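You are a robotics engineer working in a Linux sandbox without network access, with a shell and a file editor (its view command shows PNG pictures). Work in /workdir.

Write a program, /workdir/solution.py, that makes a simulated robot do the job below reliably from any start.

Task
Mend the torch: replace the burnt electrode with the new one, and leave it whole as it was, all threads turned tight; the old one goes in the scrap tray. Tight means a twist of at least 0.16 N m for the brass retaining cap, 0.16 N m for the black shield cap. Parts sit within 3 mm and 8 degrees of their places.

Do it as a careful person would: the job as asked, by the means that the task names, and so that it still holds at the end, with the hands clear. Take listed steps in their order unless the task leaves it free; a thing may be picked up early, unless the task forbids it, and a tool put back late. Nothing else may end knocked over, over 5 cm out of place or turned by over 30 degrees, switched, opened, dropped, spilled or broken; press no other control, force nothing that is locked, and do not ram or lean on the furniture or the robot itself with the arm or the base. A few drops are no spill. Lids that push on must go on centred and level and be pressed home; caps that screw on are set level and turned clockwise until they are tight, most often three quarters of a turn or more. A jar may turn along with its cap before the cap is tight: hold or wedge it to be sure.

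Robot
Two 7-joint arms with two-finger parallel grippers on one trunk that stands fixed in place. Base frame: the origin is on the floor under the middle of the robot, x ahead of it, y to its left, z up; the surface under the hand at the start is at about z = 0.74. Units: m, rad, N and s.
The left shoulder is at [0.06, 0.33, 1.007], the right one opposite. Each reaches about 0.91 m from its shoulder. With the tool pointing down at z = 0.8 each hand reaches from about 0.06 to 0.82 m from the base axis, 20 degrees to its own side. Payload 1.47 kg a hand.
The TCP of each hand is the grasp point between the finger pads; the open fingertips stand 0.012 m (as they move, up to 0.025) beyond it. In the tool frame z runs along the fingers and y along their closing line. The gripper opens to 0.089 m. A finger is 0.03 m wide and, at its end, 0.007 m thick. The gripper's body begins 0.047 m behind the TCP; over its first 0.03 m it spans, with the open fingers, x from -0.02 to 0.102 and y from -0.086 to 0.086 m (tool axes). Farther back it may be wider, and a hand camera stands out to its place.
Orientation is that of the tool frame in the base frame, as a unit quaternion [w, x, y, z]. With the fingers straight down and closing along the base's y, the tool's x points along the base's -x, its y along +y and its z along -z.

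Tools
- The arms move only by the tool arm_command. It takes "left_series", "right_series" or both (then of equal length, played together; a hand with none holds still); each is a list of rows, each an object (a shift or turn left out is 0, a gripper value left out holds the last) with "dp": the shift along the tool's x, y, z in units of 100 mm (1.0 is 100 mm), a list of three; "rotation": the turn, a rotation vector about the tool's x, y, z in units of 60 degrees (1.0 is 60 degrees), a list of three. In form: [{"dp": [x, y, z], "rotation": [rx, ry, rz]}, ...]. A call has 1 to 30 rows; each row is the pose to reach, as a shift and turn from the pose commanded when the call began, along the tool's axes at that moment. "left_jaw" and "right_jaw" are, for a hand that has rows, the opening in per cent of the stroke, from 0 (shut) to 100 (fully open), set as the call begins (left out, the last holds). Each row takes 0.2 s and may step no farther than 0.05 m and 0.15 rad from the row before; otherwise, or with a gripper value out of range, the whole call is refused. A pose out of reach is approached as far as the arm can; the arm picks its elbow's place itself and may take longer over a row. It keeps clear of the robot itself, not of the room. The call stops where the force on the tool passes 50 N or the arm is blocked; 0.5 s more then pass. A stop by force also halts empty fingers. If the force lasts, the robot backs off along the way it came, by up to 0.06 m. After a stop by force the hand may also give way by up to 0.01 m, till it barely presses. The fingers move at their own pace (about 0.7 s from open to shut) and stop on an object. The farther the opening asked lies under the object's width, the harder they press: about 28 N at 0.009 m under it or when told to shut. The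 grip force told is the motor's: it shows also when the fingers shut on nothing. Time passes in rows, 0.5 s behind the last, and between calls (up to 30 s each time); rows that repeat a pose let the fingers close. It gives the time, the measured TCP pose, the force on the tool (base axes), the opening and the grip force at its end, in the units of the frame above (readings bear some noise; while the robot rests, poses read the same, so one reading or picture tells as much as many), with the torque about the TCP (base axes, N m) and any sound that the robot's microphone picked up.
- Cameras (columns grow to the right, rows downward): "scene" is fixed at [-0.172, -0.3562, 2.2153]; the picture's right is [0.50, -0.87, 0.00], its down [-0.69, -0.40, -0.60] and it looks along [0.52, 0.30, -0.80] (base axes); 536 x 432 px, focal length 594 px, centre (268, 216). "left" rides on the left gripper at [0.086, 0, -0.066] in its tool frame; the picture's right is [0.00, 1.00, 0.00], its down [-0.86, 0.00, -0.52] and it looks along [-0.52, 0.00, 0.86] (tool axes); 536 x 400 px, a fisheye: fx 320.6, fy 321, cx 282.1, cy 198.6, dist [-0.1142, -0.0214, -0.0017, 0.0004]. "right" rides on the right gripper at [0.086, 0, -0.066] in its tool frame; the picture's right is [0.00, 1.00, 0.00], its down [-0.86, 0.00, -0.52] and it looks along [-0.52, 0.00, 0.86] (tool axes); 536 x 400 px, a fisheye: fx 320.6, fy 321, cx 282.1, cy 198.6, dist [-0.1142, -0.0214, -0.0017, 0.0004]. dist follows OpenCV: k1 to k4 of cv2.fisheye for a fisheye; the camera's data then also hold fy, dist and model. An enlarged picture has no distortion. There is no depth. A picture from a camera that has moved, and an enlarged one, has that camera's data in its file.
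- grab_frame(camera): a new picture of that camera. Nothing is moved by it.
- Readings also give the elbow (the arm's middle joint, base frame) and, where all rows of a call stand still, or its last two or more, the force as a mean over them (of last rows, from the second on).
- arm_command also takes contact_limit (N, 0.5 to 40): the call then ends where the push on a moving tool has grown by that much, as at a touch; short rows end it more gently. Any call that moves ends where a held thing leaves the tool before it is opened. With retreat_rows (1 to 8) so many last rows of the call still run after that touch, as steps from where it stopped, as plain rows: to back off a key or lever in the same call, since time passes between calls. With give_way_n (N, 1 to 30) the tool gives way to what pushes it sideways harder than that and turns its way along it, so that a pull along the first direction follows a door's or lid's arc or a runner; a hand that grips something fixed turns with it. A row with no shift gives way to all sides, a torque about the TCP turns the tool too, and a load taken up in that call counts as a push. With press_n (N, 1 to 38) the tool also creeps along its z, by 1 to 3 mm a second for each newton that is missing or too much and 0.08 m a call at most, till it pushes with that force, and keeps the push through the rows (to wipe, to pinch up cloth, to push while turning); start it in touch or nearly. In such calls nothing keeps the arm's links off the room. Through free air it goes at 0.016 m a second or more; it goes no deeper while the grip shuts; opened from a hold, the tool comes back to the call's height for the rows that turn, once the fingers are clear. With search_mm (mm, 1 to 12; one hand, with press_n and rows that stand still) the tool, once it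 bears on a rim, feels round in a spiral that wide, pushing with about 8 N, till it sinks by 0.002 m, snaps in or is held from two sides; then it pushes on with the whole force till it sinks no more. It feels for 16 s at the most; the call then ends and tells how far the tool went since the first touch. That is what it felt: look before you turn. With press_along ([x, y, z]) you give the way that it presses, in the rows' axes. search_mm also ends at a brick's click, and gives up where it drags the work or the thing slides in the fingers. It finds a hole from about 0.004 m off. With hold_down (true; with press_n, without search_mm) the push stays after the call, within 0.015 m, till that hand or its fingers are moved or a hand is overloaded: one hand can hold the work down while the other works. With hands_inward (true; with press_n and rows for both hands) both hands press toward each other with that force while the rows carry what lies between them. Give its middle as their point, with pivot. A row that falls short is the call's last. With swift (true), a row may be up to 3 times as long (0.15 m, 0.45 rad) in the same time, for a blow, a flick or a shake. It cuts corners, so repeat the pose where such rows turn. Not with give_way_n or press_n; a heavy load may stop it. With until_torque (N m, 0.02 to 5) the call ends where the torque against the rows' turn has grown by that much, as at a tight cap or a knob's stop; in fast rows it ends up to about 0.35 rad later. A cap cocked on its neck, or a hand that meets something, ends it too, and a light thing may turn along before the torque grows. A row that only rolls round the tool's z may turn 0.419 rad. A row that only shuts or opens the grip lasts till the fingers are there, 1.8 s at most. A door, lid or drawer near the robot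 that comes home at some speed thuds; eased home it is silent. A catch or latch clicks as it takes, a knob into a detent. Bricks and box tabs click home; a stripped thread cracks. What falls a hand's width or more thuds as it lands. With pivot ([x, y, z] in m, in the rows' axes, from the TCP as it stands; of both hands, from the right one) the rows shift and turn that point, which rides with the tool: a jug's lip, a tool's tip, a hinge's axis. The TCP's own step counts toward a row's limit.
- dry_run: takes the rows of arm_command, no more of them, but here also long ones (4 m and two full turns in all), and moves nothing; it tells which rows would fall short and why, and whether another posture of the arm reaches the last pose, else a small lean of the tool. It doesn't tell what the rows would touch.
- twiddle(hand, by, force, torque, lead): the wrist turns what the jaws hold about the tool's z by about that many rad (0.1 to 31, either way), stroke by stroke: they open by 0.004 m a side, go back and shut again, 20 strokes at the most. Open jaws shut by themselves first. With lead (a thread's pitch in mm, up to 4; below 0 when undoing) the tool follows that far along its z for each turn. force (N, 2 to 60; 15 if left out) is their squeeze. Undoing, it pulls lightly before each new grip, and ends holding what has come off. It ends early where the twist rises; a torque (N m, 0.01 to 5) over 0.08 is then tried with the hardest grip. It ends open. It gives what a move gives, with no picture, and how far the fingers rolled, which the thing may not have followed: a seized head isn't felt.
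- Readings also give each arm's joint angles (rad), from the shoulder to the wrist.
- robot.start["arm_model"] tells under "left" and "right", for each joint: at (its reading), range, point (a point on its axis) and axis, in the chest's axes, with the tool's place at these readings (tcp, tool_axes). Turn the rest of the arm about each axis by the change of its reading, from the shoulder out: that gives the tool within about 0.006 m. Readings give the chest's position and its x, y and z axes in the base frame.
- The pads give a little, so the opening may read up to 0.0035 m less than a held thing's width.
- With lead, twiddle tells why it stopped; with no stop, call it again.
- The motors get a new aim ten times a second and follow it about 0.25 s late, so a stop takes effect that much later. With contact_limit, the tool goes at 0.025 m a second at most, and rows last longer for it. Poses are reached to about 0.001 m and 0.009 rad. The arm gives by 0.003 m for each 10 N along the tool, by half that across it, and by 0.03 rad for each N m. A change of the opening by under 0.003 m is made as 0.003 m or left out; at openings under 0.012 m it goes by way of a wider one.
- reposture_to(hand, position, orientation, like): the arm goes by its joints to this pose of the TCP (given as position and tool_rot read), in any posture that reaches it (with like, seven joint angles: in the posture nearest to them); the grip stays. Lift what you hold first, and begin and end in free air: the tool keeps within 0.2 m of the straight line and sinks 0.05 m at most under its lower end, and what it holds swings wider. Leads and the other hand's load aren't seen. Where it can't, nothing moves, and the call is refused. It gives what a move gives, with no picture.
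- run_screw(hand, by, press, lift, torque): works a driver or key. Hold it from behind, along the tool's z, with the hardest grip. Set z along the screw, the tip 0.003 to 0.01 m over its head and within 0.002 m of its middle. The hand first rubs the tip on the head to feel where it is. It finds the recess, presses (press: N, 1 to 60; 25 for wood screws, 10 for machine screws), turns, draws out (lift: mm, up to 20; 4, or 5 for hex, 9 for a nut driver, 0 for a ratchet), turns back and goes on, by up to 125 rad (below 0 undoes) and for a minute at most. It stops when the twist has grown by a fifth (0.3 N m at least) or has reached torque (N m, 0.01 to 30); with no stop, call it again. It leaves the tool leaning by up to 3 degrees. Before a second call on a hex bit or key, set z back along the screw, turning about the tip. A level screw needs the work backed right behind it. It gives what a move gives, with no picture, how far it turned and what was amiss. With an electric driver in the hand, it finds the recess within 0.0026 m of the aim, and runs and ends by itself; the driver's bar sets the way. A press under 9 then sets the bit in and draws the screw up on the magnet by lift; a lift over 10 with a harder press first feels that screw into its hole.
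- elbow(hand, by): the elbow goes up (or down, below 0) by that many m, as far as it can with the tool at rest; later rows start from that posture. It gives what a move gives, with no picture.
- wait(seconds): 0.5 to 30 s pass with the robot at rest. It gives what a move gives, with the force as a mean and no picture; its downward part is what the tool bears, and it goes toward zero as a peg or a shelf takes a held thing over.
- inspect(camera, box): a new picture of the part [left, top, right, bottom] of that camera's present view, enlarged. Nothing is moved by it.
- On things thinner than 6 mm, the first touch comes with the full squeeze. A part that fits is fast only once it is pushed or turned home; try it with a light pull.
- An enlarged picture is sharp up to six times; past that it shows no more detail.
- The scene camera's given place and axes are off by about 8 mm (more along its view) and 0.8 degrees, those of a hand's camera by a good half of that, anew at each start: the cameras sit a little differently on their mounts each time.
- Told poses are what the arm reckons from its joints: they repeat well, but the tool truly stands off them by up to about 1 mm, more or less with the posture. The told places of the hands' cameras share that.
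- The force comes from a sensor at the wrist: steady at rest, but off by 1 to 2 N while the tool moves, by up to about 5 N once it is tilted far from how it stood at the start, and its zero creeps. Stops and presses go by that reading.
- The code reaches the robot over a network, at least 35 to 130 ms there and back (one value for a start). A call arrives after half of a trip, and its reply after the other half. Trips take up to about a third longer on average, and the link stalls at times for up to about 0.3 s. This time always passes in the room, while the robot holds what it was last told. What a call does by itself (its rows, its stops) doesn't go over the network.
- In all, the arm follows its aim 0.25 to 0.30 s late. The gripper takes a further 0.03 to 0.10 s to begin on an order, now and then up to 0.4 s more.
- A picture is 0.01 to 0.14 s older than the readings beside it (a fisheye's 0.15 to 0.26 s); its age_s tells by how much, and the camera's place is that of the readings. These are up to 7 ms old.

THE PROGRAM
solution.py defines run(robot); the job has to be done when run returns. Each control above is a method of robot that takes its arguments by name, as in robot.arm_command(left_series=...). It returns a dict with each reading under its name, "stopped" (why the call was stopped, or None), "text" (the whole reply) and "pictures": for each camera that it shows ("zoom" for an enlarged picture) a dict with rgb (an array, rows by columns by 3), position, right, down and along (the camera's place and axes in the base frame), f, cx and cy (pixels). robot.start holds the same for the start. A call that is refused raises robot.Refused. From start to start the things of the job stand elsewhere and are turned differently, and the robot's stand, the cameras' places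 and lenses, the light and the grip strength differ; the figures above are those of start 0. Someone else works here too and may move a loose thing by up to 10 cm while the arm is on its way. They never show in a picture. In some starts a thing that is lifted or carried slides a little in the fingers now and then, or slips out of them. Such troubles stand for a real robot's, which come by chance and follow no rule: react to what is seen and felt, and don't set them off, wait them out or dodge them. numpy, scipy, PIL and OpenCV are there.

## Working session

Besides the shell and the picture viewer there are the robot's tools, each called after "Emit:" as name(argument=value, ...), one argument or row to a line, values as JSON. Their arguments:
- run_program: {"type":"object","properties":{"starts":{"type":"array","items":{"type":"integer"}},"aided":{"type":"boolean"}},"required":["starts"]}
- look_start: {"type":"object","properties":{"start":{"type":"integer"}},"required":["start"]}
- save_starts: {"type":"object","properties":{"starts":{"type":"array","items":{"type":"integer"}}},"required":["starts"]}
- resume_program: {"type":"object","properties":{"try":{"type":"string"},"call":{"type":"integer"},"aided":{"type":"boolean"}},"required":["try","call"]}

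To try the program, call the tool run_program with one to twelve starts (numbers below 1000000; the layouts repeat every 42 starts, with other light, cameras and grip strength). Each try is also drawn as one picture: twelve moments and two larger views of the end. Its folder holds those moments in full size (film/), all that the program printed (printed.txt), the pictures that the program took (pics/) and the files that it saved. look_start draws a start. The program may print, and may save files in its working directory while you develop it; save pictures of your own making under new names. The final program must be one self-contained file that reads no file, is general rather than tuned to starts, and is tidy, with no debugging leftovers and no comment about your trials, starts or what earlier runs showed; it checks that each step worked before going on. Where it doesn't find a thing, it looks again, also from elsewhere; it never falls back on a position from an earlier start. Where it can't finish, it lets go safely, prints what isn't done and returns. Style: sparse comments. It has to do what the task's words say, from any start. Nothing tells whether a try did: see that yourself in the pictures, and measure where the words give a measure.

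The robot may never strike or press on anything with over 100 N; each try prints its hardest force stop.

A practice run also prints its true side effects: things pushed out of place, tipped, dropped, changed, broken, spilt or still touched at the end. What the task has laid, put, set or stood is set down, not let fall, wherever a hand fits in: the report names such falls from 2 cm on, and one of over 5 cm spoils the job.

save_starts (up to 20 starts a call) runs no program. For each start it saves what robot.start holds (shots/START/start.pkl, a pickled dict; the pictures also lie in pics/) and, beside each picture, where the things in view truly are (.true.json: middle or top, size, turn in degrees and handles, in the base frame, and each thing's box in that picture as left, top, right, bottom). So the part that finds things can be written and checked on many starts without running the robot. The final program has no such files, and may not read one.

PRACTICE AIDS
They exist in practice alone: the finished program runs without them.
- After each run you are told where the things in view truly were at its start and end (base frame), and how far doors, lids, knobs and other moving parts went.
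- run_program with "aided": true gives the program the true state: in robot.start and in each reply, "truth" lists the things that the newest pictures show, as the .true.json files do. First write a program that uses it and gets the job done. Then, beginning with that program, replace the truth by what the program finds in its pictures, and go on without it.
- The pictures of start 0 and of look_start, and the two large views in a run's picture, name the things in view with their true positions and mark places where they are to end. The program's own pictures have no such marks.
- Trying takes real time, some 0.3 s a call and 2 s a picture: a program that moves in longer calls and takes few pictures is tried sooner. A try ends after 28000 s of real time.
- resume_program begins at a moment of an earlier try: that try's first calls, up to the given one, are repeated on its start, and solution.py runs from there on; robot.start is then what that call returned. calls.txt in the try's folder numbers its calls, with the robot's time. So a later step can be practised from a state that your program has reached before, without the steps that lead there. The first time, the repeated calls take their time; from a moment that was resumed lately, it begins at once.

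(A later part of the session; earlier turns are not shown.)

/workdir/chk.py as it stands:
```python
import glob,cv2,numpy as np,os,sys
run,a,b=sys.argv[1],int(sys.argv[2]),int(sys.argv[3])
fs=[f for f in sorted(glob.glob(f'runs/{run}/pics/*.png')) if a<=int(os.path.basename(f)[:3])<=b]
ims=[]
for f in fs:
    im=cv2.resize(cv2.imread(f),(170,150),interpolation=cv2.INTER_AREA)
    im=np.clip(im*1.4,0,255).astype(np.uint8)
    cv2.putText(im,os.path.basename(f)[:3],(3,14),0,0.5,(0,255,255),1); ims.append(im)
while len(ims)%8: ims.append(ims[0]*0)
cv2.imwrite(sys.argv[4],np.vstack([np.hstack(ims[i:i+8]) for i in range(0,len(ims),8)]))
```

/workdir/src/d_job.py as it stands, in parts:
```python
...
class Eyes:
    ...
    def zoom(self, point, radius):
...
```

Emit:
resume_program(
  try="042_start324",
  call=340,
  aided=true,
)

```text
start 324: the program ran to its end; ended at 677 s after 31 calls; force stops 0; side effects: plasma outer is still touched; picture: runs/047_start324/film.png
truly, at the start (base frame, m): new electrode middle [0.79, 0.043, 0.758], turned 126.0 degrees; torch shield middle [0.7, 0.26, 0.85], turned -90.0 degrees; black shield cap middle [0.7, 0.26, 0.82], turned -90.0 degrees; plasma scrap top [0.655, 0.106, 0.744], turned -98.0 degrees
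truly, at the end (base frame, m): torch shield middle [0.7, 0.26, 0.85], turned -90.0 degrees; black shield cap middle [0.7, 0.26, 0.82], turned 48.0 degrees; burnt electrode middle [0.653, 0.103, 0.762], turned -90.0 degrees; plasma scrap top [0.655, 0.106, 0.744], turned -98.0 degrees; scrap tray middle [0.655, 0.106, 0.752], turned -98.0 degrees; drive roll middle [0.66, 0.012, 0.747], turned -90.0 degrees; drive roll middle [0.74, 0.012, 0.747], turned -90.0 degrees; black roll knob middle [0.835, 0.01, 0.749], turned -90.0 degrees; leaflet middle [1.018, 0.19, 0.873], turned -84.0 degrees; white wire guide middle [0.715, -0.07, 0.755], turned -90.0 degrees; blue wire guide middle [0.655, -0.074, 0.755], turned -90.0 degrees; brass wire guide middle [0.775, -0.073, 0.755], turned -90.0 degrees; black roll knob middle [0.835, -0.06, 0.749], turned -90.0 degrees
[0.7  0.26 0.82] (array([0.5596, 0.1498, 1.0463]), np.float64(90.32416131289847), np.float64(0.16208000793550756))
clockwise, 1 degree a step [np.float64(0.26)]
anticlockwise, 2 degrees a step [-0.26, -0.24, -0.22, -0.2, -0.17, -0.15, -0.12, -0.09, -0.08, -0.05, -0.04, -0.04, -0.04, -0.03, -0.04, -0.03, -0.04, -0.03, -0.03, -0.03, -0.03, -0.04]
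```

Emit:
resume_program(
  try="042_start332",
  call=355,
  aided=true,
)

```text
start 332: the program ran to its end; ended at 661 s after 31 calls; force stops 0; side effects: plasma outer is still touched; picture: runs/048_start332/film.png
truly, at the start (base frame, m): new electrode middle [0.815, 0.128, 0.758], turned 153.0 degrees; torch shield middle [0.7, 0.16, 0.85], turned -90.0 degrees; black shield cap middle [0.7, 0.16, 0.82], turned -90.0 degrees; plasma scrap top [0.658, 0.021, 0.744], turned 7.0 degrees
truly, at the end (base frame, m): torch shield middle [0.7, 0.16, 0.85], turned -90.0 degrees; black shield cap middle [0.7, 0.16, 0.82], turned 73.0 degrees; burnt electrode middle [0.657, 0.02, 0.762], turned -90.0 degrees; plasma scrap top [0.658, 0.021, 0.744], turned 7.0 degrees; scrap tray middle [0.658, 0.021, 0.752], turned 7.0 degrees; drive roll middle [0.66, -0.088, 0.747], turned -90.0 degrees; drive roll middle [0.74, -0.088, 0.747], turned -90.0 degrees; black roll knob middle [0.835, -0.09, 0.749], turned -90.0 degrees; white wire guide middle [0.715, -0.17, 0.755], turned -90.0 degrees; blue wire guide middle [0.655, -0.174, 0.755], turned -90.0 degrees; brass wire guide middle [0.775, -0.173, 0.755], turned -90.0 degrees; black roll knob middle [0.835, -0.16, 0.749], turned -90.0 degrees; leaflet middle [1.062, 0.082, 0.873], turned -87.0 degrees
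[0.7  0.16 0.82] (array([0.5603, 0.1501, 1.0471]), np.float64(90.08092618843534), np.float64(0.08092618843539631))
clockwise, 1 degree a step [np.float64(0.28)]
anticlockwise, 2 degrees a step [-0.29, -0.26, -0.23, -0.21, -0.19, -0.17, -0.14, -0.12, -0.1, -0.08, -0.05, -0.03, -0.04, -0.03, -0.04, -0.04, -0.03, -0.04, -0.04, -0.04, -0.04, -0.04]
```

```bash
cd /workdir; python - <<'E'
import glob,cv2,numpy as np,os
# every copper-on-torch close-up is the third zoom after the last left picture of the tray; list candidates by colour instead
ims=[]
for s in (324,325,329,330,332):
    fs=sorted(glob.glob(f'runs/042_start{s}/pics/*zoom.png'))
    cand=[]
    for f in fs:
        im=cv2.imread(f); h,w=im.shape[:2]; c=im[int(.42*h):int(.6*h),int(.45*w):int(.55*w)].reshape(-1,3).astype(float).mean(0)
        top=im[:int(.25*h)].reshape(-1,3).astype(float)
        blue=((top[:,0]>1.3*top[:,2])).mean()
        if c[2]>1.7*c[1] and blue>0.01: cand.append(f)
    f=cand[0]; print(s,[os.path.basename(x)[:3] for x in cand])
    for f in cand[:2]:
        im=np.clip(cv2.resize(cv2.imread(f),(130,130),interpolation=cv2.INTER_AREA)*1.4,0,255).astype(np.uint8)
        cv2.putText(im,f'{s}/{os.path.basename(f)[:3]}',(3,125),0,0.45,(0,255,255),1); ims.append(im)
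cv2.imwrite('v/a.png',np.hstack(ims))
E
```

```text
324 ['120', '169', '241', '259', '299', '305']
325 ['167', '214', '261', '280', '319', '326']
329 ['126', '175', '223', '242', '282', '288']
330 ['116', '165', '252', '270', '310', '316']
332 ['119', '168', '236', '254', '295', '301']
```

```bash
cd /workdir; cp final_v1.py solution.py; python - <<'E'
import cv2,numpy as np
ims=[]
for s,n in ((324,241),(325,261),(329,223),(330,252),(332,236)):
    im=np.clip(cv2.resize(cv2.imread(f'runs/042_start{s}/pics/{n}_zoom.png'),(170,170),interpolation=cv2.INTER_AREA)*1.4,0,255).astype(np.uint8)
    cv2.putText(im,f'{s}',(3,165),0,0.5,(0,255,255),1); ims.append(im)
cv2.imwrite('v/a.png',np.hstack(ims))
E
cmp solution.py runs/042_start335/solution.py && echo same
```

```text
same
```

View /workdir/v/a.png

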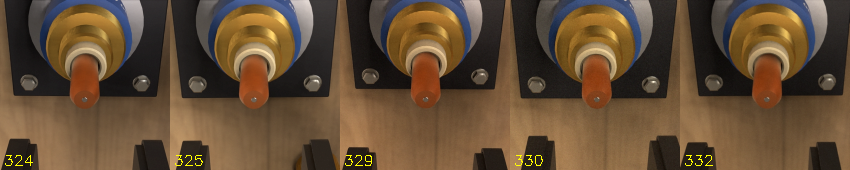

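Emit:
run_program(
  starts=[336,337,338,339,340,341],
)

```text
start 336: the program ran to its end; ended at 564 s after 326 calls; force stops 0; side effects: none; picture: runs/049_start336/film.png
truly, at the start (base frame, m): new electrode middle [0.69, -0.012, 0.758], turned -116.0 degrees; torch shield middle [0.65, 0.16, 0.85], turned -90.0 degrees; black shield cap middle [0.65, 0.16, 0.82], turned -90.0 degrees; plasma scrap top [0.608, 0.027, 0.744], turned -74.0 degrees; drive roll middle [0.61, -0.088, 0.747], turned -90.0 degrees; blue wire guide middle [0.605, -0.174, 0.755], turned -90.0 degrees; scrap tray middle [0.608, 0.027, 0.752], turned -74.0 degrees
truly, at the end (base frame, m): new electrode middle [0.65, 0.16, 0.832], turned -166.0 degrees; copper nozzle middle [0.65, 0.16, 0.837], turned -90.0 degrees; torch shield middle [0.65, 0.16, 0.85], turned -90.0 degrees; brass retaining cap middle [0.65, 0.16, 0.819], turned 106.0 degrees; black shield cap middle [0.65, 0.16, 0.82], turned 111.0 degrees; burnt electrode middle [0.606, 0.023, 0.762], turned -160.0 degrees; plasma scrap top [0.608, 0.027, 0.744], turned -74.0 degrees; scrap tray middle [0.608, 0.027, 0.752], turned -74.0 degrees; drive roll middle [0.61, -0.088, 0.747], turned -90.0 degrees; drive roll middle [0.69, -0.088, 0.747], turned -90.0 degrees; pressure arm middle [0.618, -0.582, 0.752], turned -90.0 degrees; leaflet middle [0.935, 0.176, 0.873], turned -105.0 degrees; blue wire guide middle [0.605, -0.174, 0.755], turned -90.0 degrees; black roll knob middle [0.785, -0.09, 0.749], turned -90.0 degrees; white wire guide middle [0.665, -0.17, 0.755], turned -90.0 degrees
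The brass retaining cap is turned to 0.30 N m.
The black shield cap is turned to 0.27 N m.
The torch is mended.

start 337: the program ran to its end; ended at 544 s after 310 calls; force stops 0; side effects: none; picture: runs/049_start337/film.png
truly, at the start (base frame, m): new electrode middle [0.676, 0.21, 0.758], turned 14.0 degrees; torch shield middle [0.6, 0.21, 0.85], turned -90.0 degrees; black shield cap middle [0.6, 0.21, 0.82], turned -90.0 degrees; plasma scrap top [0.608, 0.068, 0.744], turned -88.0 degrees; blue wire guide middle [0.555, -0.124, 0.755], turned -90.0 degrees; drive roll middle [0.56, -0.038, 0.747], turned -90.0 degrees; white wire guide middle [0.615, -0.12, 0.755], turned -90.0 degrees; drive roll middle [0.64, -0.038, 0.747], turned -90.0 degrees; scrap tray middle [0.608, 0.068, 0.752], turned -88.0 degrees; brass wire guide middle [0.675, -0.123, 0.755], turned -90.0 degrees
truly, at the end (base frame, m): new electrode middle [0.6, 0.21, 0.832], turned 14.0 degrees; copper nozzle middle [0.6, 0.21, 0.837], turned -89.0 degrees; torch shield middle [0.6, 0.21, 0.85], turned -90.0 degrees; brass retaining cap middle [0.6, 0.21, 0.819], turned 107.0 degrees; black shield cap middle [0.6, 0.21, 0.82], turned 106.0 degrees; burnt electrode middle [0.616, 0.069, 0.762], turned -90.0 degrees; plasma scrap top [0.608, 0.068, 0.744], turned -88.0 degrees; scrap tray middle [0.608, 0.068, 0.752], turned -88.0 degrees; pressure arm middle [0.568, -0.532, 0.752], turned -90.0 degrees; drive roll middle [0.56, -0.038, 0.747], turned -90.0 degrees; drive roll middle [0.64, -0.038, 0.747], turned -90.0 degrees; leaflet middle [0.844, 0.238, 0.873], turned -77.0 degrees; black roll knob middle [0.735, -0.04, 0.749], turned -90.0 degrees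; blue wire guide middle [0.555, -0.124, 0.755], turned -90.0 degrees; white wire guide middle [0.615, -0.12, 0.755], turned -90.0 degrees; pressure arm middle [0.663, -0.532, 0.752], turned -90.0 degrees
The brass retaining cap is turned to 0.30 N m.
The black shield cap is turned to 0.29 N m.
The torch is mended.

start 338: the program ran to its end; ended at 546 s after 310 calls; force stops 0; side effects: none; picture: runs/049_start338/film.png
truly, at the start (base frame, m): new electrode middle [0.649, 0.246, 0.758], turned 54.0 degrees; torch shield middle [0.6, 0.16, 0.85], turned -90.0 degrees; black shield cap middle [0.6, 0.16, 0.82], turned -90.0 degrees; plasma scrap top [0.751, 0.156, 0.744], turned 149.0 degrees
truly, at the end (base frame, m): new electrode middle [0.6, 0.16, 0.832], turned 55.0 degrees; copper nozzle middle [0.6, 0.16, 0.837], turned -83.0 degrees; torch shield middle [0.6, 0.16, 0.85], turned -90.0 degrees; brass retaining cap middle [0.6, 0.16, 0.819], turned 108.0 degrees; black shield cap middle [0.6, 0.16, 0.82], turned 108.0 degrees; burnt electrode middle [0.736, 0.151, 0.75], turned 139.0 degrees; plasma scrap top [0.751, 0.156, 0.744], turned 149.0 degrees; scrap tray middle [0.751, 0.156, 0.752], turned 149.0 degrees; drive roll middle [0.56, -0.088, 0.747], turned -90.0 degrees; drive roll middle [0.64, -0.088, 0.747], turned -90.0 degrees; black roll knob middle [0.735, -0.09, 0.749], turned -90.0 degrees; blue wire guide middle [0.555, -0.174, 0.755], turned -90.0 degrees; pressure arm middle [0.568, -0.582, 0.752], turned -90.0 degrees; white wire guide middle [0.615, -0.17, 0.755], turned -90.0 degrees; leaflet middle [0.955, 0.151, 0.873], turned -88.0 degrees; brass wire guide middle [0.675, -0.172, 0.755],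 turned -90.0 degrees
The brass retaining cap is turned to 0.28 N m.
The black shield cap is turned to 0.28 N m.
The torch is mended.

start 339: the program ran to its end; ended at 578 s after 325 calls; force stops 0; side effects: none; picture: runs/049_start339/film.png
truly, at the start (base frame, m): new electrode middle [0.791, 0.168, 0.758], turned -123.0 degrees; torch shield middle [0.65, 0.21, 0.85], turned -90.0 degrees; black shield cap middle [0.65, 0.21, 0.82], turned -90.0 degrees; plasma scrap top [0.596, 0.06, 0.744], turned -84.0 degrees; blue wire guide middle [0.605, -0.124, 0.755], turned -90.0 degrees; drive roll middle [0.61, -0.038, 0.747], turned -90.0 degrees; scrap tray middle [0.596, 0.06, 0.752], turned -84.0 degrees
truly, at the end (base frame, m): new electrode middle [0.65, 0.209, 0.832], turned -173.0 degrees; copper nozzle middle [0.65, 0.209, 0.837], turned -90.0 degrees; torch shield middle [0.65, 0.21, 0.85], turned -90.0 degrees; brass retaining cap middle [0.65, 0.21, 0.819], turned 108.0 degrees; black shield cap middle [0.65, 0.21, 0.82], turned 107.0 degrees; burnt electrode middle [0.598, 0.053, 0.762], turned -78.0 degrees; plasma scrap top [0.596, 0.06, 0.744], turned -84.0 degrees; scrap tray middle [0.596, 0.06, 0.752], turned -84.0 degrees; drive roll middle [0.61, -0.038, 0.747], turned -90.0 degrees; drive roll middle [0.69, -0.038, 0.747], turned -90.0 degrees; blue wire guide middle [0.605, -0.124, 0.755], turned -90.0 degrees; white wire guide middle [0.665, -0.12, 0.755], turned -90.0 degrees; black roll knob middle [0.785, -0.04, 0.749], turned -90.0 degrees; pressure arm middle [0.618, -0.532, 0.752], turned -90.0 degrees; brass wire guide middle [0.725, -0.123, 0.755], turned -90.0 degrees
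The brass retaining cap is turned to 0.30 N m.
The black shield cap is turned to 0.29 N m.
The torch is mended.

start 340: the program ran to its end; ended at 572 s after 317 calls; force stops 0; side effects: none; picture: runs/049_start340/film.png
truly, at the start (base frame, m): new electrode middle [0.587, 0.248, 0.758], turned -15.0 degrees; torch shield middle [0.6, 0.16, 0.85], turned -90.0 degrees; black shield cap middle [0.6, 0.16, 0.82], turned -90.0 degrees; plasma scrap top [0.591, 0.03, 0.744], turned 100.0 degrees; drive roll middle [0.56, -0.088, 0.747], turned -90.0 degrees; blue wire guide middle [0.555, -0.174, 0.755], turned -90.0 degrees; scrap tray middle [0.591, 0.03, 0.752], turned 100.0 degrees; white wire guide middle [0.615, -0.17, 0.755], turned -90.0 degrees; drive roll middle [0.64, -0.088, 0.747], turned -90.0 degrees; brass wire guide middle [0.675, -0.173, 0.755], turned -90.0 degrees
truly, at the end (base frame, m): new electrode middle [0.6, 0.16, 0.832], turned -14.0 degrees; copper nozzle middle [0.6, 0.16, 0.837], turned -89.0 degrees; torch shield middle [0.6, 0.16, 0.85], turned -89.0 degrees; brass retaining cap middle [0.6, 0.16, 0.819], turned 107.0 degrees; black shield cap middle [0.6, 0.16, 0.82], turned 109.0 degrees; burnt electrode middle [0.592, 0.028, 0.762], turned -90.0 degrees; plasma scrap top [0.591, 0.03, 0.744], turned 100.0 degrees; scrap tray middle [0.591, 0.03, 0.752], turned 100.0 degrees; pressure arm middle [0.568, -0.582, 0.752], turned -90.0 degrees; leaflet middle [0.855, 0.181, 0.873], turned -94.0 degrees; drive roll middle [0.56, -0.088, 0.747], turned -90.0 degrees; pressure arm middle [0.663, -0.582, 0.752], turned -90.0 degrees; drive roll middle [0.64, -0.088, 0.747], turned -90.0 degrees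; black roll knob middle [0.735, -0.09, 0.749], turned -90.0 degrees; blue wire guide middle [0.555, -0.174, 0.755], turned -90.0 degrees; white wire guide middle [0.615, -0.17, 0.755], turned -90.0 degrees
The brass retaining cap is turned to 0.31 N m.
The black shield cap is turned to 0.28 N m.
The torch is mended.

start 341: the program ran to its end; ended at 621 s after 341 calls; force stops 0; side effects: none; picture: runs/049_start341/film.png
truly, at the start (base frame, m): new electrode middle [0.528, 0.106, 0.758], turned -151.0 degrees; torch shield middle [0.6, 0.16, 0.85], turned -90.0 degrees; black shield cap middle [0.6, 0.16, 0.82], turned -90.0 degrees; plasma scrap top [0.589, 0.006, 0.744], turned -88.0 degrees; drive roll middle [0.56, -0.088, 0.747], turned -90.0 degrees; blue wire guide middle [0.555, -0.174, 0.755], turned -90.0 degrees; scrap tray middle [0.589, 0.006, 0.752], turned -88.0 degrees; white wire guide middle [0.615, -0.17, 0.755], turned -90.0 degrees; drive roll middle [0.64, -0.088, 0.747], turned -90.0 degrees; brass wire guide middle [0.675, -0.173, 0.755], turned -90.0 degrees
truly, at the end (base frame, m): copper nozzle middle [0.6, 0.16, 0.837], turned -90.0 degrees; torch shield middle [0.6, 0.16, 0.85], turned -90.0 degrees; brass retaining cap middle [0.6, 0.16, 0.819], turned 106.0 degrees; black shield cap middle [0.6, 0.16, 0.82], turned 124.0 degrees; burnt electrode middle [0.587, 0.008, 0.762], turned -90.0 degrees; plasma scrap top [0.589, 0.006, 0.744], turned -88.0 degrees; scrap tray middle [0.589, 0.006, 0.752], turned -88.0 degrees; drive roll middle [0.56, -0.088, 0.747], turned -90.0 degrees; pressure arm middle [0.568, -0.582, 0.752], turned -90.0 degrees; drive roll middle [0.64, -0.088, 0.747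], turned -90.0 degrees; leaflet middle [0.916, 0.082, 0.873], turned -98.0 degrees; black roll knob middle [0.735, -0.09, 0.749], turned -90.0 degrees; pressure arm middle [0.663, -0.582, 0.752], turned -90.0 degrees; blue wire guide middle [0.555, -0.174, 0.755], turned -90.0 degrees; white wire guide middle [0.615, -0.17, 0.755], turned -90.0 degrees; brass wire guide middle [0.675, -0.173, 0.755], turned -90.0 degrees
The brass retaining cap is turned to 0.31 N m.
The black shield cap is turned to 0.27 N m.
The torch is mended.
```

```bash
cd /workdir; python chk.py 049_start338 180 218 v/a.png; python chk.py 049_start341 195 265 v/b.png; python - <<'E'
import cv2,numpy as np
a,b=cv2.imread('v/a.png'),cv2.imread('v/b.png')
cv2.imwrite('v/c.png',np.vstack([a,np.full((8,a.shape[1],3),255,np.uint8),b]))
E
cmp solution.py runs/049_start341/solution.py && echo same; grep -c "slipped" runs/04[0129]_start3*/printed.txt | grep -v ":0"; grep -ho "[0-9.]* N m" runs/04[0129]_start3*/printed.txt | sort | uniq -c
```

```text
same
runs/040_start300/printed.txt:1
runs/040_start302/printed.txt:1
runs/041_start314/printed.txt:1
runs/041_start317/printed.txt:1
runs/042_start325/printed.txt:2
runs/042_start332/printed.txt:1
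     19 0.27 N m
     26 0.28 N m
     16 0.29 N m
     15 0.30 N m
      8 0.31 N m
```

View /workdir/v/c.png

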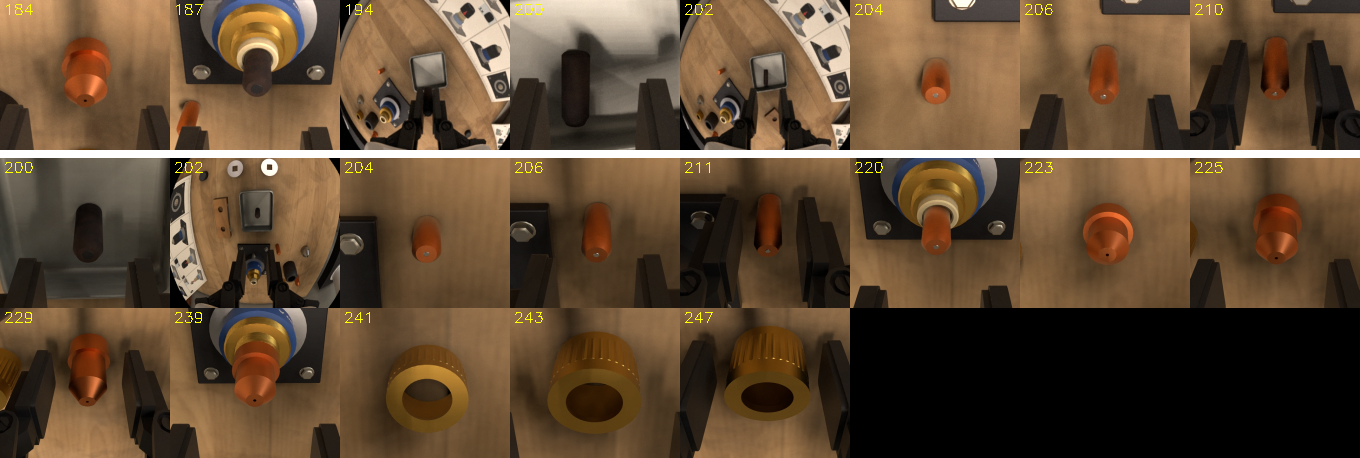

